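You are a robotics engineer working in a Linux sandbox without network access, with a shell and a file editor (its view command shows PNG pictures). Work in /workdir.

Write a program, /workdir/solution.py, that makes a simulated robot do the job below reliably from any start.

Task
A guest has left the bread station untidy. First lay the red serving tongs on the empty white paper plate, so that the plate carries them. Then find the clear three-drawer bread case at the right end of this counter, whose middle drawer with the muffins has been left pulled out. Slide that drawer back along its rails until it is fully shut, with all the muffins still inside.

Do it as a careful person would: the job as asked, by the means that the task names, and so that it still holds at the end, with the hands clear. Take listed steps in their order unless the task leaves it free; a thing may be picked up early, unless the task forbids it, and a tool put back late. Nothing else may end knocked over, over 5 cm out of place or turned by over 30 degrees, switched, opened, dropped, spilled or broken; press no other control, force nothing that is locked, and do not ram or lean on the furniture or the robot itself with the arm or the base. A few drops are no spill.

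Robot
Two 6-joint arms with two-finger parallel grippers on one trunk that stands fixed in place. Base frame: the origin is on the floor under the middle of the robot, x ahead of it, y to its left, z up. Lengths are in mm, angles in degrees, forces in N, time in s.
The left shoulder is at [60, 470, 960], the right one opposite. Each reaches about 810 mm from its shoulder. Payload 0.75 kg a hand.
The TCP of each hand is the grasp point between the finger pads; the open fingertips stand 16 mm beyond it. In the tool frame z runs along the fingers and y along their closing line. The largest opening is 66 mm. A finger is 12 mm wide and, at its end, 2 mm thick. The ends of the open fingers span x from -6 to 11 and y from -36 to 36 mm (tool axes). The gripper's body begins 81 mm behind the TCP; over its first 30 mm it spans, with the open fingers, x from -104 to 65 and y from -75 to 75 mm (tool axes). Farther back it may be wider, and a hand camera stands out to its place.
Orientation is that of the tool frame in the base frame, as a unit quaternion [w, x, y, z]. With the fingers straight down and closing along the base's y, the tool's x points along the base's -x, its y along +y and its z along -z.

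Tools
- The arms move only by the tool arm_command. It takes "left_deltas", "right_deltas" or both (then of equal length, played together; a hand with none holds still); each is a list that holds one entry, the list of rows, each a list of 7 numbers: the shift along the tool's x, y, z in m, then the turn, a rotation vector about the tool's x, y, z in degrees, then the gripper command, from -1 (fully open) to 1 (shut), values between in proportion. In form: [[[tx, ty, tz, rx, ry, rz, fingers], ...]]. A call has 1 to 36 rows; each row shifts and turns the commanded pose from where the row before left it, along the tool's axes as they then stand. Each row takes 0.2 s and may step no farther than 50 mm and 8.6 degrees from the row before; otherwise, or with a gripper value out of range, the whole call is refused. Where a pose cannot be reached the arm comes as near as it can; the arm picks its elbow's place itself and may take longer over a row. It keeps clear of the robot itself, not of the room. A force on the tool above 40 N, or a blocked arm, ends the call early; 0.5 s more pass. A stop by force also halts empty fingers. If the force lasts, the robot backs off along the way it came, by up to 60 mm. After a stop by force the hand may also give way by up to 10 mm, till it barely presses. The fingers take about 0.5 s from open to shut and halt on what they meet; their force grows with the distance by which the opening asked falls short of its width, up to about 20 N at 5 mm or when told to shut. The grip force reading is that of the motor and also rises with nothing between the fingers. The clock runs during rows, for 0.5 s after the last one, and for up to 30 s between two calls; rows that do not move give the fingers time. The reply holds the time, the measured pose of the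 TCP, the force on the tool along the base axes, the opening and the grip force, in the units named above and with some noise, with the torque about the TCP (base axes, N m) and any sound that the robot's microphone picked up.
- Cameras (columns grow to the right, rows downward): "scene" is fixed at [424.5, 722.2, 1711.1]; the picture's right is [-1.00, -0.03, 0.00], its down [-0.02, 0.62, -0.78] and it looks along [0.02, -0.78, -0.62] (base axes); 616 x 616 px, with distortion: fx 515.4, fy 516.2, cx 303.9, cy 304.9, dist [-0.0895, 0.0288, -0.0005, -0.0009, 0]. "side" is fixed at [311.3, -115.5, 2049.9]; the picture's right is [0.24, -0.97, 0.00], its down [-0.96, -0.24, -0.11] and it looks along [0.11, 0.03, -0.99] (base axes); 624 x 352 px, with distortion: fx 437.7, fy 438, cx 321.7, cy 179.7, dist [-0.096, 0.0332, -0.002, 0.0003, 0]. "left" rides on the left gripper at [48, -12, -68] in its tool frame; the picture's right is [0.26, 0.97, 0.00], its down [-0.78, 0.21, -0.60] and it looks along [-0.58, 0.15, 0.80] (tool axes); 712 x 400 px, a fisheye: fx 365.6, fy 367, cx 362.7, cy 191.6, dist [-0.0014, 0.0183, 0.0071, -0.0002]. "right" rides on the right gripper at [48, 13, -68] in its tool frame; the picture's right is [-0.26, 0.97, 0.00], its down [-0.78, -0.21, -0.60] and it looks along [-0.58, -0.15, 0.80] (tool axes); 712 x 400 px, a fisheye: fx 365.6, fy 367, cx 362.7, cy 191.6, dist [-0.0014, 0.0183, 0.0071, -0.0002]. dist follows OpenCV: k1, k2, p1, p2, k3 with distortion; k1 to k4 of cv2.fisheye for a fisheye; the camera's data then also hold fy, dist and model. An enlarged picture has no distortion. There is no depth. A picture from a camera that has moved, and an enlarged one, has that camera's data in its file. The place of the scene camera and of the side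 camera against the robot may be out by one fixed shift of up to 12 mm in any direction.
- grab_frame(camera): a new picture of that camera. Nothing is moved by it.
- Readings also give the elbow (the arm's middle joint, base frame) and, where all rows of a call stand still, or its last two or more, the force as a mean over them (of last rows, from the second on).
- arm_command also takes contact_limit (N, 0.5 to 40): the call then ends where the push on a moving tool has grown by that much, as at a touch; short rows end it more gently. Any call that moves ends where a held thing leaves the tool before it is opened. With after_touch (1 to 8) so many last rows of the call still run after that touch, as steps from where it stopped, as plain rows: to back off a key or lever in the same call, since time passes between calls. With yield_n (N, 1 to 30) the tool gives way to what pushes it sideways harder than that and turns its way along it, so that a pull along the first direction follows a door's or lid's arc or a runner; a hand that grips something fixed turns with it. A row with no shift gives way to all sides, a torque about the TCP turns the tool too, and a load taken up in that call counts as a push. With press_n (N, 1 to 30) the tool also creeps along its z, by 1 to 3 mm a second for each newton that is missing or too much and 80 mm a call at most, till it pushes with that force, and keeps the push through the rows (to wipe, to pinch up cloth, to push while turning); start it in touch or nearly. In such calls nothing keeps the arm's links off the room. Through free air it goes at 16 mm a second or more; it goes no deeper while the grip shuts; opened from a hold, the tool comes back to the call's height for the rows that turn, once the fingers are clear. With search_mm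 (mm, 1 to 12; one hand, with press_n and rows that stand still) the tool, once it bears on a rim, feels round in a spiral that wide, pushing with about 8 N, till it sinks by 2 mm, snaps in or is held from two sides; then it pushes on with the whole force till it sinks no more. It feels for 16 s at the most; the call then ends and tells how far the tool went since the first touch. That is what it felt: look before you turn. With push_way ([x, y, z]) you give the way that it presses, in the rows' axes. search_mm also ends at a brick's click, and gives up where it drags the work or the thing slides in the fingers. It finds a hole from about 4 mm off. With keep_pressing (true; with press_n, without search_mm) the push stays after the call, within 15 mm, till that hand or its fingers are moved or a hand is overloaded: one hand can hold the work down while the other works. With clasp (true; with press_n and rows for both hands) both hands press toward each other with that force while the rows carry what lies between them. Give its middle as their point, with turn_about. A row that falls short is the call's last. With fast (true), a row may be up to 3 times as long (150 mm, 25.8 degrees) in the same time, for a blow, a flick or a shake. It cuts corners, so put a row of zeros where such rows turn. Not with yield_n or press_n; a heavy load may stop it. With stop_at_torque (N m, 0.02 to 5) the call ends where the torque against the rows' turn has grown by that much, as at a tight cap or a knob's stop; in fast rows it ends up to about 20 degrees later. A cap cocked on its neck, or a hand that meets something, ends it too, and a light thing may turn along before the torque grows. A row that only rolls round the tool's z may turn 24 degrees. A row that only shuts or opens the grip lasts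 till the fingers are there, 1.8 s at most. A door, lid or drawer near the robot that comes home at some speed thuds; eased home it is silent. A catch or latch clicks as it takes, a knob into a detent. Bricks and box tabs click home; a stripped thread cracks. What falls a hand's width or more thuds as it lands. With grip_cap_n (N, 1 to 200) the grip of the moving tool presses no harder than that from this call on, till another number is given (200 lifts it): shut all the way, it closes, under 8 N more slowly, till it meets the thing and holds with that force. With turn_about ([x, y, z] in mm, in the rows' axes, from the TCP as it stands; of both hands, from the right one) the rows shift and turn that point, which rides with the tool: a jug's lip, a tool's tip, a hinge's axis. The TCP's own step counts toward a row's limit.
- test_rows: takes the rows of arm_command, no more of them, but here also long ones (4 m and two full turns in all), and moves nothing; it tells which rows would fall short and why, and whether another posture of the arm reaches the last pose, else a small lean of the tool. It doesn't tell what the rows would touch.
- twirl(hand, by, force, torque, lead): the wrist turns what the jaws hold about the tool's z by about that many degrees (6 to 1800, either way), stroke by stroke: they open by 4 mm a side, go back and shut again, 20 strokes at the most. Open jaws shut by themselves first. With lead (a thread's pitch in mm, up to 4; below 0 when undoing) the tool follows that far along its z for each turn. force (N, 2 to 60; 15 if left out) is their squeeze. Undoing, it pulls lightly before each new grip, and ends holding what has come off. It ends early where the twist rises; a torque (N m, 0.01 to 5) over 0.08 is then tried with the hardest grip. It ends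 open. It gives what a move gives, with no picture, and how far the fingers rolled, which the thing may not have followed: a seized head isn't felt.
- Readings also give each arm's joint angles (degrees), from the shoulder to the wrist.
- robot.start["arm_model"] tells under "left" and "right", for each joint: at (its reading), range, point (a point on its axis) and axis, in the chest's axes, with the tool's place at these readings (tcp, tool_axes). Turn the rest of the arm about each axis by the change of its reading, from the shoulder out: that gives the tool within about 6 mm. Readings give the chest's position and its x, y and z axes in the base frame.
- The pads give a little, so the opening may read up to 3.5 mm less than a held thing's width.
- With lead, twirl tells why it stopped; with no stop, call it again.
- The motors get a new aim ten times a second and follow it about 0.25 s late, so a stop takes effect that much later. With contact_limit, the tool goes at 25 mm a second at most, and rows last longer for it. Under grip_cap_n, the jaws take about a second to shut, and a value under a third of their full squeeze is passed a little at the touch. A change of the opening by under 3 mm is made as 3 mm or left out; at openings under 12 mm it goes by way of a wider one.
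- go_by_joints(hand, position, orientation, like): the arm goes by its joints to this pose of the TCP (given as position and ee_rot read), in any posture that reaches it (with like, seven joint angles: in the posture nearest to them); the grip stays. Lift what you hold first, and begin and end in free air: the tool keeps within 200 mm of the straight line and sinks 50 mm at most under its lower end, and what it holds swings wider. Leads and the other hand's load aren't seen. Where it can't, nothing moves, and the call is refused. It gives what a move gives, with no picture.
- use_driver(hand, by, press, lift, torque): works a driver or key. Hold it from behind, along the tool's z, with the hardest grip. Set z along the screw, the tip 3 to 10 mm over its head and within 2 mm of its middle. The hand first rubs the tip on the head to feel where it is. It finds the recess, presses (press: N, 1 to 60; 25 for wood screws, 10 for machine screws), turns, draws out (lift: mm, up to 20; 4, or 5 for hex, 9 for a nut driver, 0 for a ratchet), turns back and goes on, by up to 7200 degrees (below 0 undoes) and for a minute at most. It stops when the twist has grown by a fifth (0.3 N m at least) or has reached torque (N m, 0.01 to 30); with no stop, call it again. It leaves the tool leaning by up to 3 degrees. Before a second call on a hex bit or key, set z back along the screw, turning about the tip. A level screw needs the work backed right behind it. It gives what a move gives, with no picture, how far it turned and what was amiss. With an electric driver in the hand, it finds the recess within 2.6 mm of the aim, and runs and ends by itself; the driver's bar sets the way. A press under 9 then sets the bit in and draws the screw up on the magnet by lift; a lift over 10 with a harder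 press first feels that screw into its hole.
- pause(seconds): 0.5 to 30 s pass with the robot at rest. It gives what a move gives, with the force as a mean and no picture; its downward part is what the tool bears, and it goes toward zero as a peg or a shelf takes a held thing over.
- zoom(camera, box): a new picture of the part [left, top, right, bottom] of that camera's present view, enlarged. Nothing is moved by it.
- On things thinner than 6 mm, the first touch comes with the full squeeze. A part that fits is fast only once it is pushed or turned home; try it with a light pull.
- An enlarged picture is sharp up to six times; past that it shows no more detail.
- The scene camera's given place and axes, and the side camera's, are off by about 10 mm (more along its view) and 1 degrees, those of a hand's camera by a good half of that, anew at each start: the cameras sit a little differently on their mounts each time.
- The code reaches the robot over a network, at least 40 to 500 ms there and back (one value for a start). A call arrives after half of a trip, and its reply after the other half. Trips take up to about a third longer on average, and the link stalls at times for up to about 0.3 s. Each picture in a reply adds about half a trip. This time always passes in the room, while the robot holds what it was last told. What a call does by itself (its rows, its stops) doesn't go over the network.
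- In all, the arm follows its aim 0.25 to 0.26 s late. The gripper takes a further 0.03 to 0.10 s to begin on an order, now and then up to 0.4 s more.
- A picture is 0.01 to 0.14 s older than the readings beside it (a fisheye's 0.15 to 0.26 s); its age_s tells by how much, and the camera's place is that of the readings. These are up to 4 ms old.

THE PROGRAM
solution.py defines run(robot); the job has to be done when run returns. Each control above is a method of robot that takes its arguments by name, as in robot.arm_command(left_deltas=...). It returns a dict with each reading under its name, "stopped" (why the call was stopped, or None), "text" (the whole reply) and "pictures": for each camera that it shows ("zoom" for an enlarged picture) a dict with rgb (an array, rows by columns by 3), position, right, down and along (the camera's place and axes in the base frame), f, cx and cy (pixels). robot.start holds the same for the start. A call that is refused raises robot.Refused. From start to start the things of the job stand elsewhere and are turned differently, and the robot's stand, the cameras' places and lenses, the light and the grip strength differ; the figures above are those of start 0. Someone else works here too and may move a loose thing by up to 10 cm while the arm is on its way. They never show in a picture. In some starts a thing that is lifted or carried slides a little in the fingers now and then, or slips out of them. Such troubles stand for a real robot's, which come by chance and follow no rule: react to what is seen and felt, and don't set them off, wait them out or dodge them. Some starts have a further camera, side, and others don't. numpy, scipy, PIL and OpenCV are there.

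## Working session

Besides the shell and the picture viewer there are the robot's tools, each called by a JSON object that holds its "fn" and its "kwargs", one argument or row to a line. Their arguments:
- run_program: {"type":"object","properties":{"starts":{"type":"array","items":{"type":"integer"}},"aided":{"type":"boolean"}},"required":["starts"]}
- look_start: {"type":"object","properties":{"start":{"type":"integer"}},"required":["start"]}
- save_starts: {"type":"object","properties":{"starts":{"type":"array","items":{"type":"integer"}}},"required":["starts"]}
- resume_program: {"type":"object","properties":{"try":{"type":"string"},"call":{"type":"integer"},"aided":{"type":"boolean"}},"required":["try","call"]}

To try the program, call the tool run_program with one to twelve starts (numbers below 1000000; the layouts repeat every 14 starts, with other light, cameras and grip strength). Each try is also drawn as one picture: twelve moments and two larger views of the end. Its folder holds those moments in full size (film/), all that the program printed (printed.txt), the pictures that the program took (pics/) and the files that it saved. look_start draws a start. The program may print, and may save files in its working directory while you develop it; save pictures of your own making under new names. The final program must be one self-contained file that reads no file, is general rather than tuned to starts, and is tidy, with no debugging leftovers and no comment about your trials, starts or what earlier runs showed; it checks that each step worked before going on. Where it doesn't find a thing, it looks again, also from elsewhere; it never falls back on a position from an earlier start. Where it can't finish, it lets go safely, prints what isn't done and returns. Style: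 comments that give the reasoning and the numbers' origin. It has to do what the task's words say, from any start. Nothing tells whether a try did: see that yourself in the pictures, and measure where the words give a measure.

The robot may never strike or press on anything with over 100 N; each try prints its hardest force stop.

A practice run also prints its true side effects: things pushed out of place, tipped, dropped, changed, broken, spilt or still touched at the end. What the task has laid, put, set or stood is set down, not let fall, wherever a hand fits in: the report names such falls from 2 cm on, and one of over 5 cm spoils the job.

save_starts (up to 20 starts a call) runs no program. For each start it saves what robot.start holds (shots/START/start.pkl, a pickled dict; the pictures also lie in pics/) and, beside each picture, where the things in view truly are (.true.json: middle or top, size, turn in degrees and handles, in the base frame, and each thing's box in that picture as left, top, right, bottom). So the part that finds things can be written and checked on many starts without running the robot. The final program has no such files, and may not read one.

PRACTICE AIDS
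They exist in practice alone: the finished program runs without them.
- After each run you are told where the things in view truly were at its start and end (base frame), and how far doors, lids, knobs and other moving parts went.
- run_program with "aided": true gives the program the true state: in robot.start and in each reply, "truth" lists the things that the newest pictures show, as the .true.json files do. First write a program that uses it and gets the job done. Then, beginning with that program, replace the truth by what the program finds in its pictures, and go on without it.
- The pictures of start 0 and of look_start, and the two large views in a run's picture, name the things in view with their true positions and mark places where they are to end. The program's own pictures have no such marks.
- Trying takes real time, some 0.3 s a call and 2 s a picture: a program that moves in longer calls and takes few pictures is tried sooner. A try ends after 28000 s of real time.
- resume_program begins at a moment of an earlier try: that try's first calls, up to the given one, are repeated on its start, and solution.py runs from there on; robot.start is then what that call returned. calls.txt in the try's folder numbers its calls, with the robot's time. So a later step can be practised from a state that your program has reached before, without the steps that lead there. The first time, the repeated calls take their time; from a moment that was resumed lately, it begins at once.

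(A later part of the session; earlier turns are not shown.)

View /workdir/v44.png

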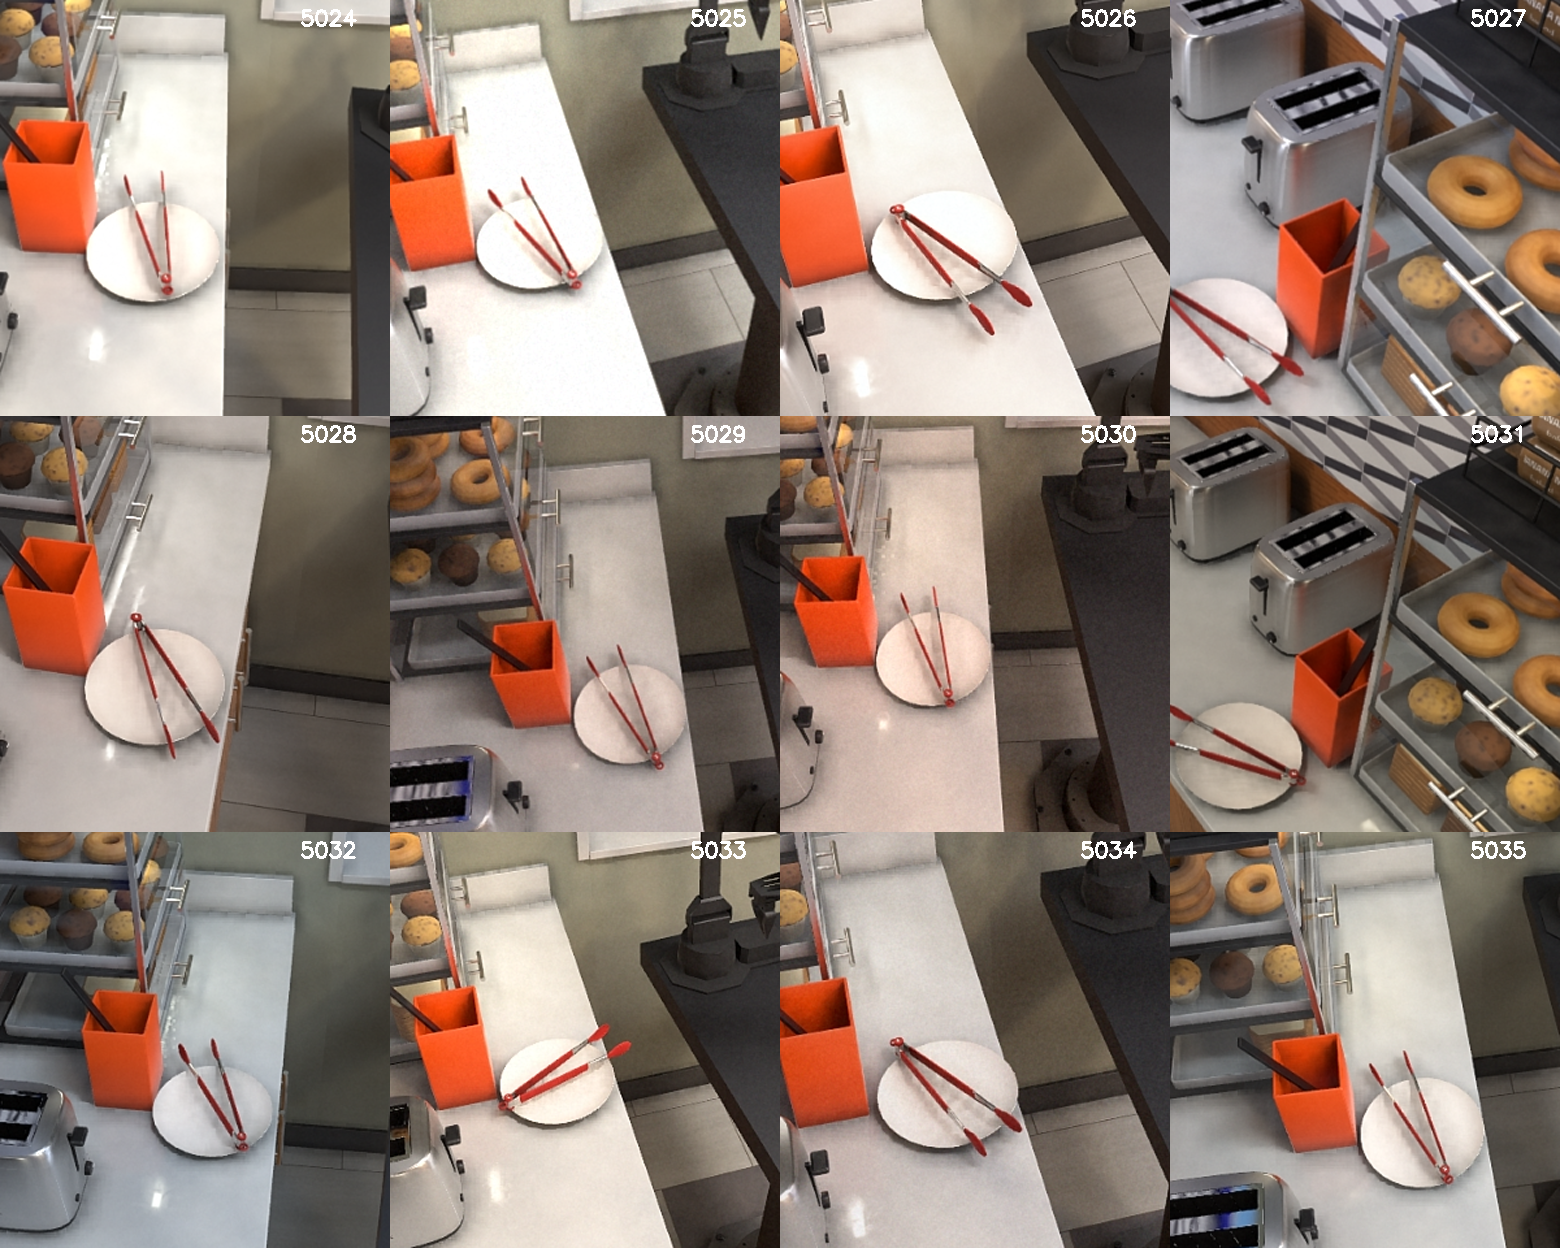

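View /workdir/v45.png

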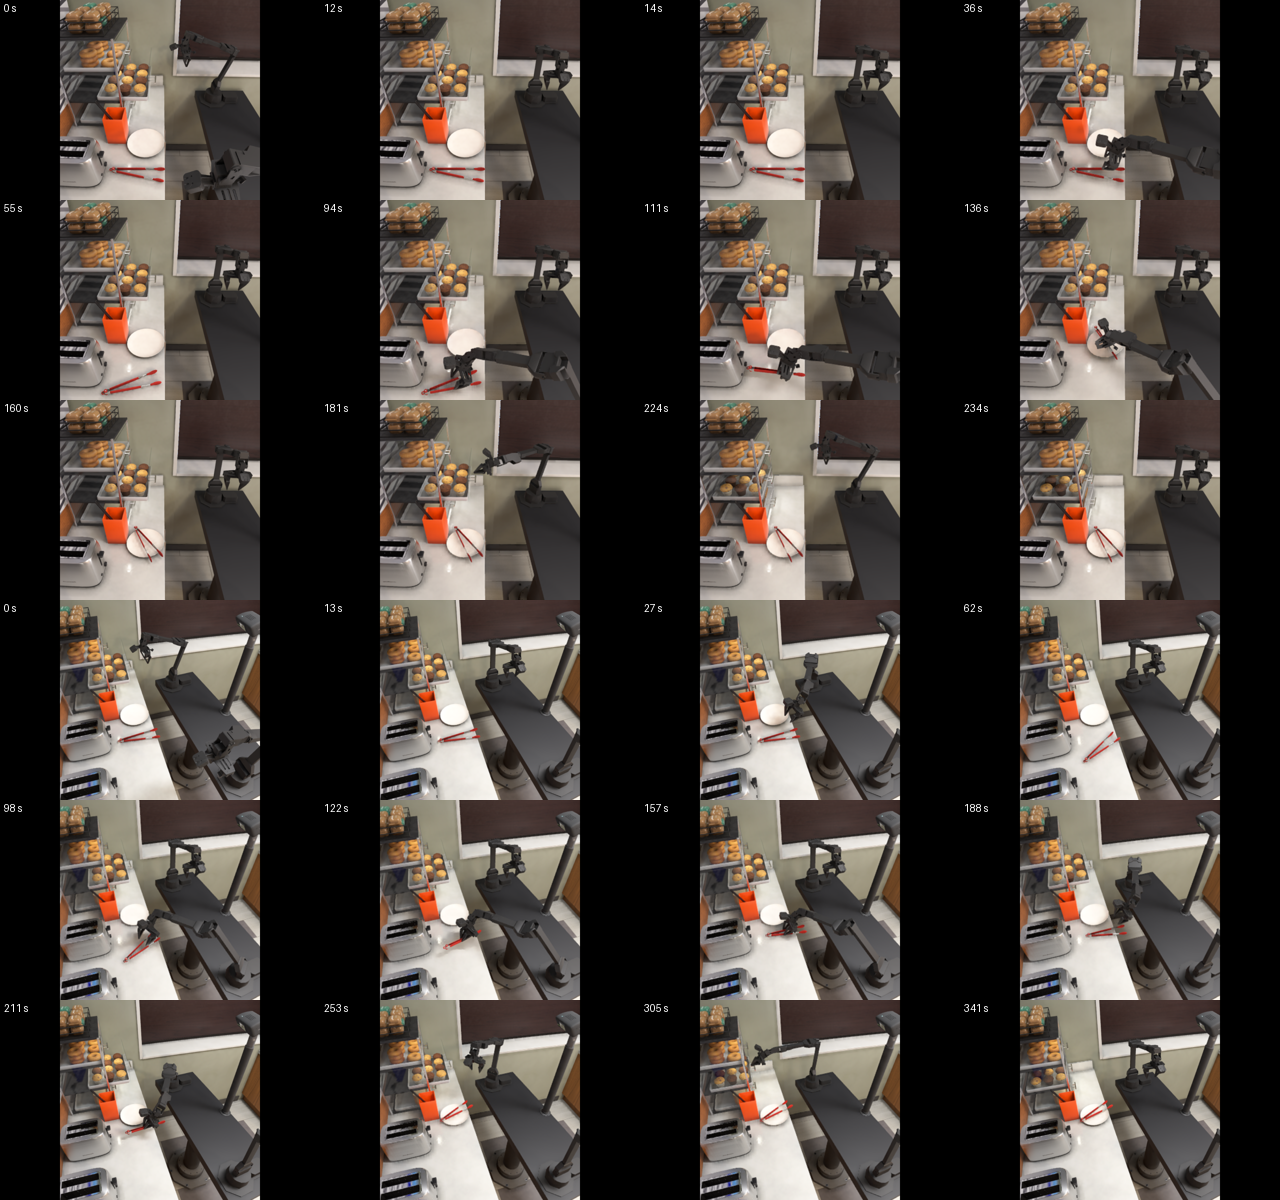

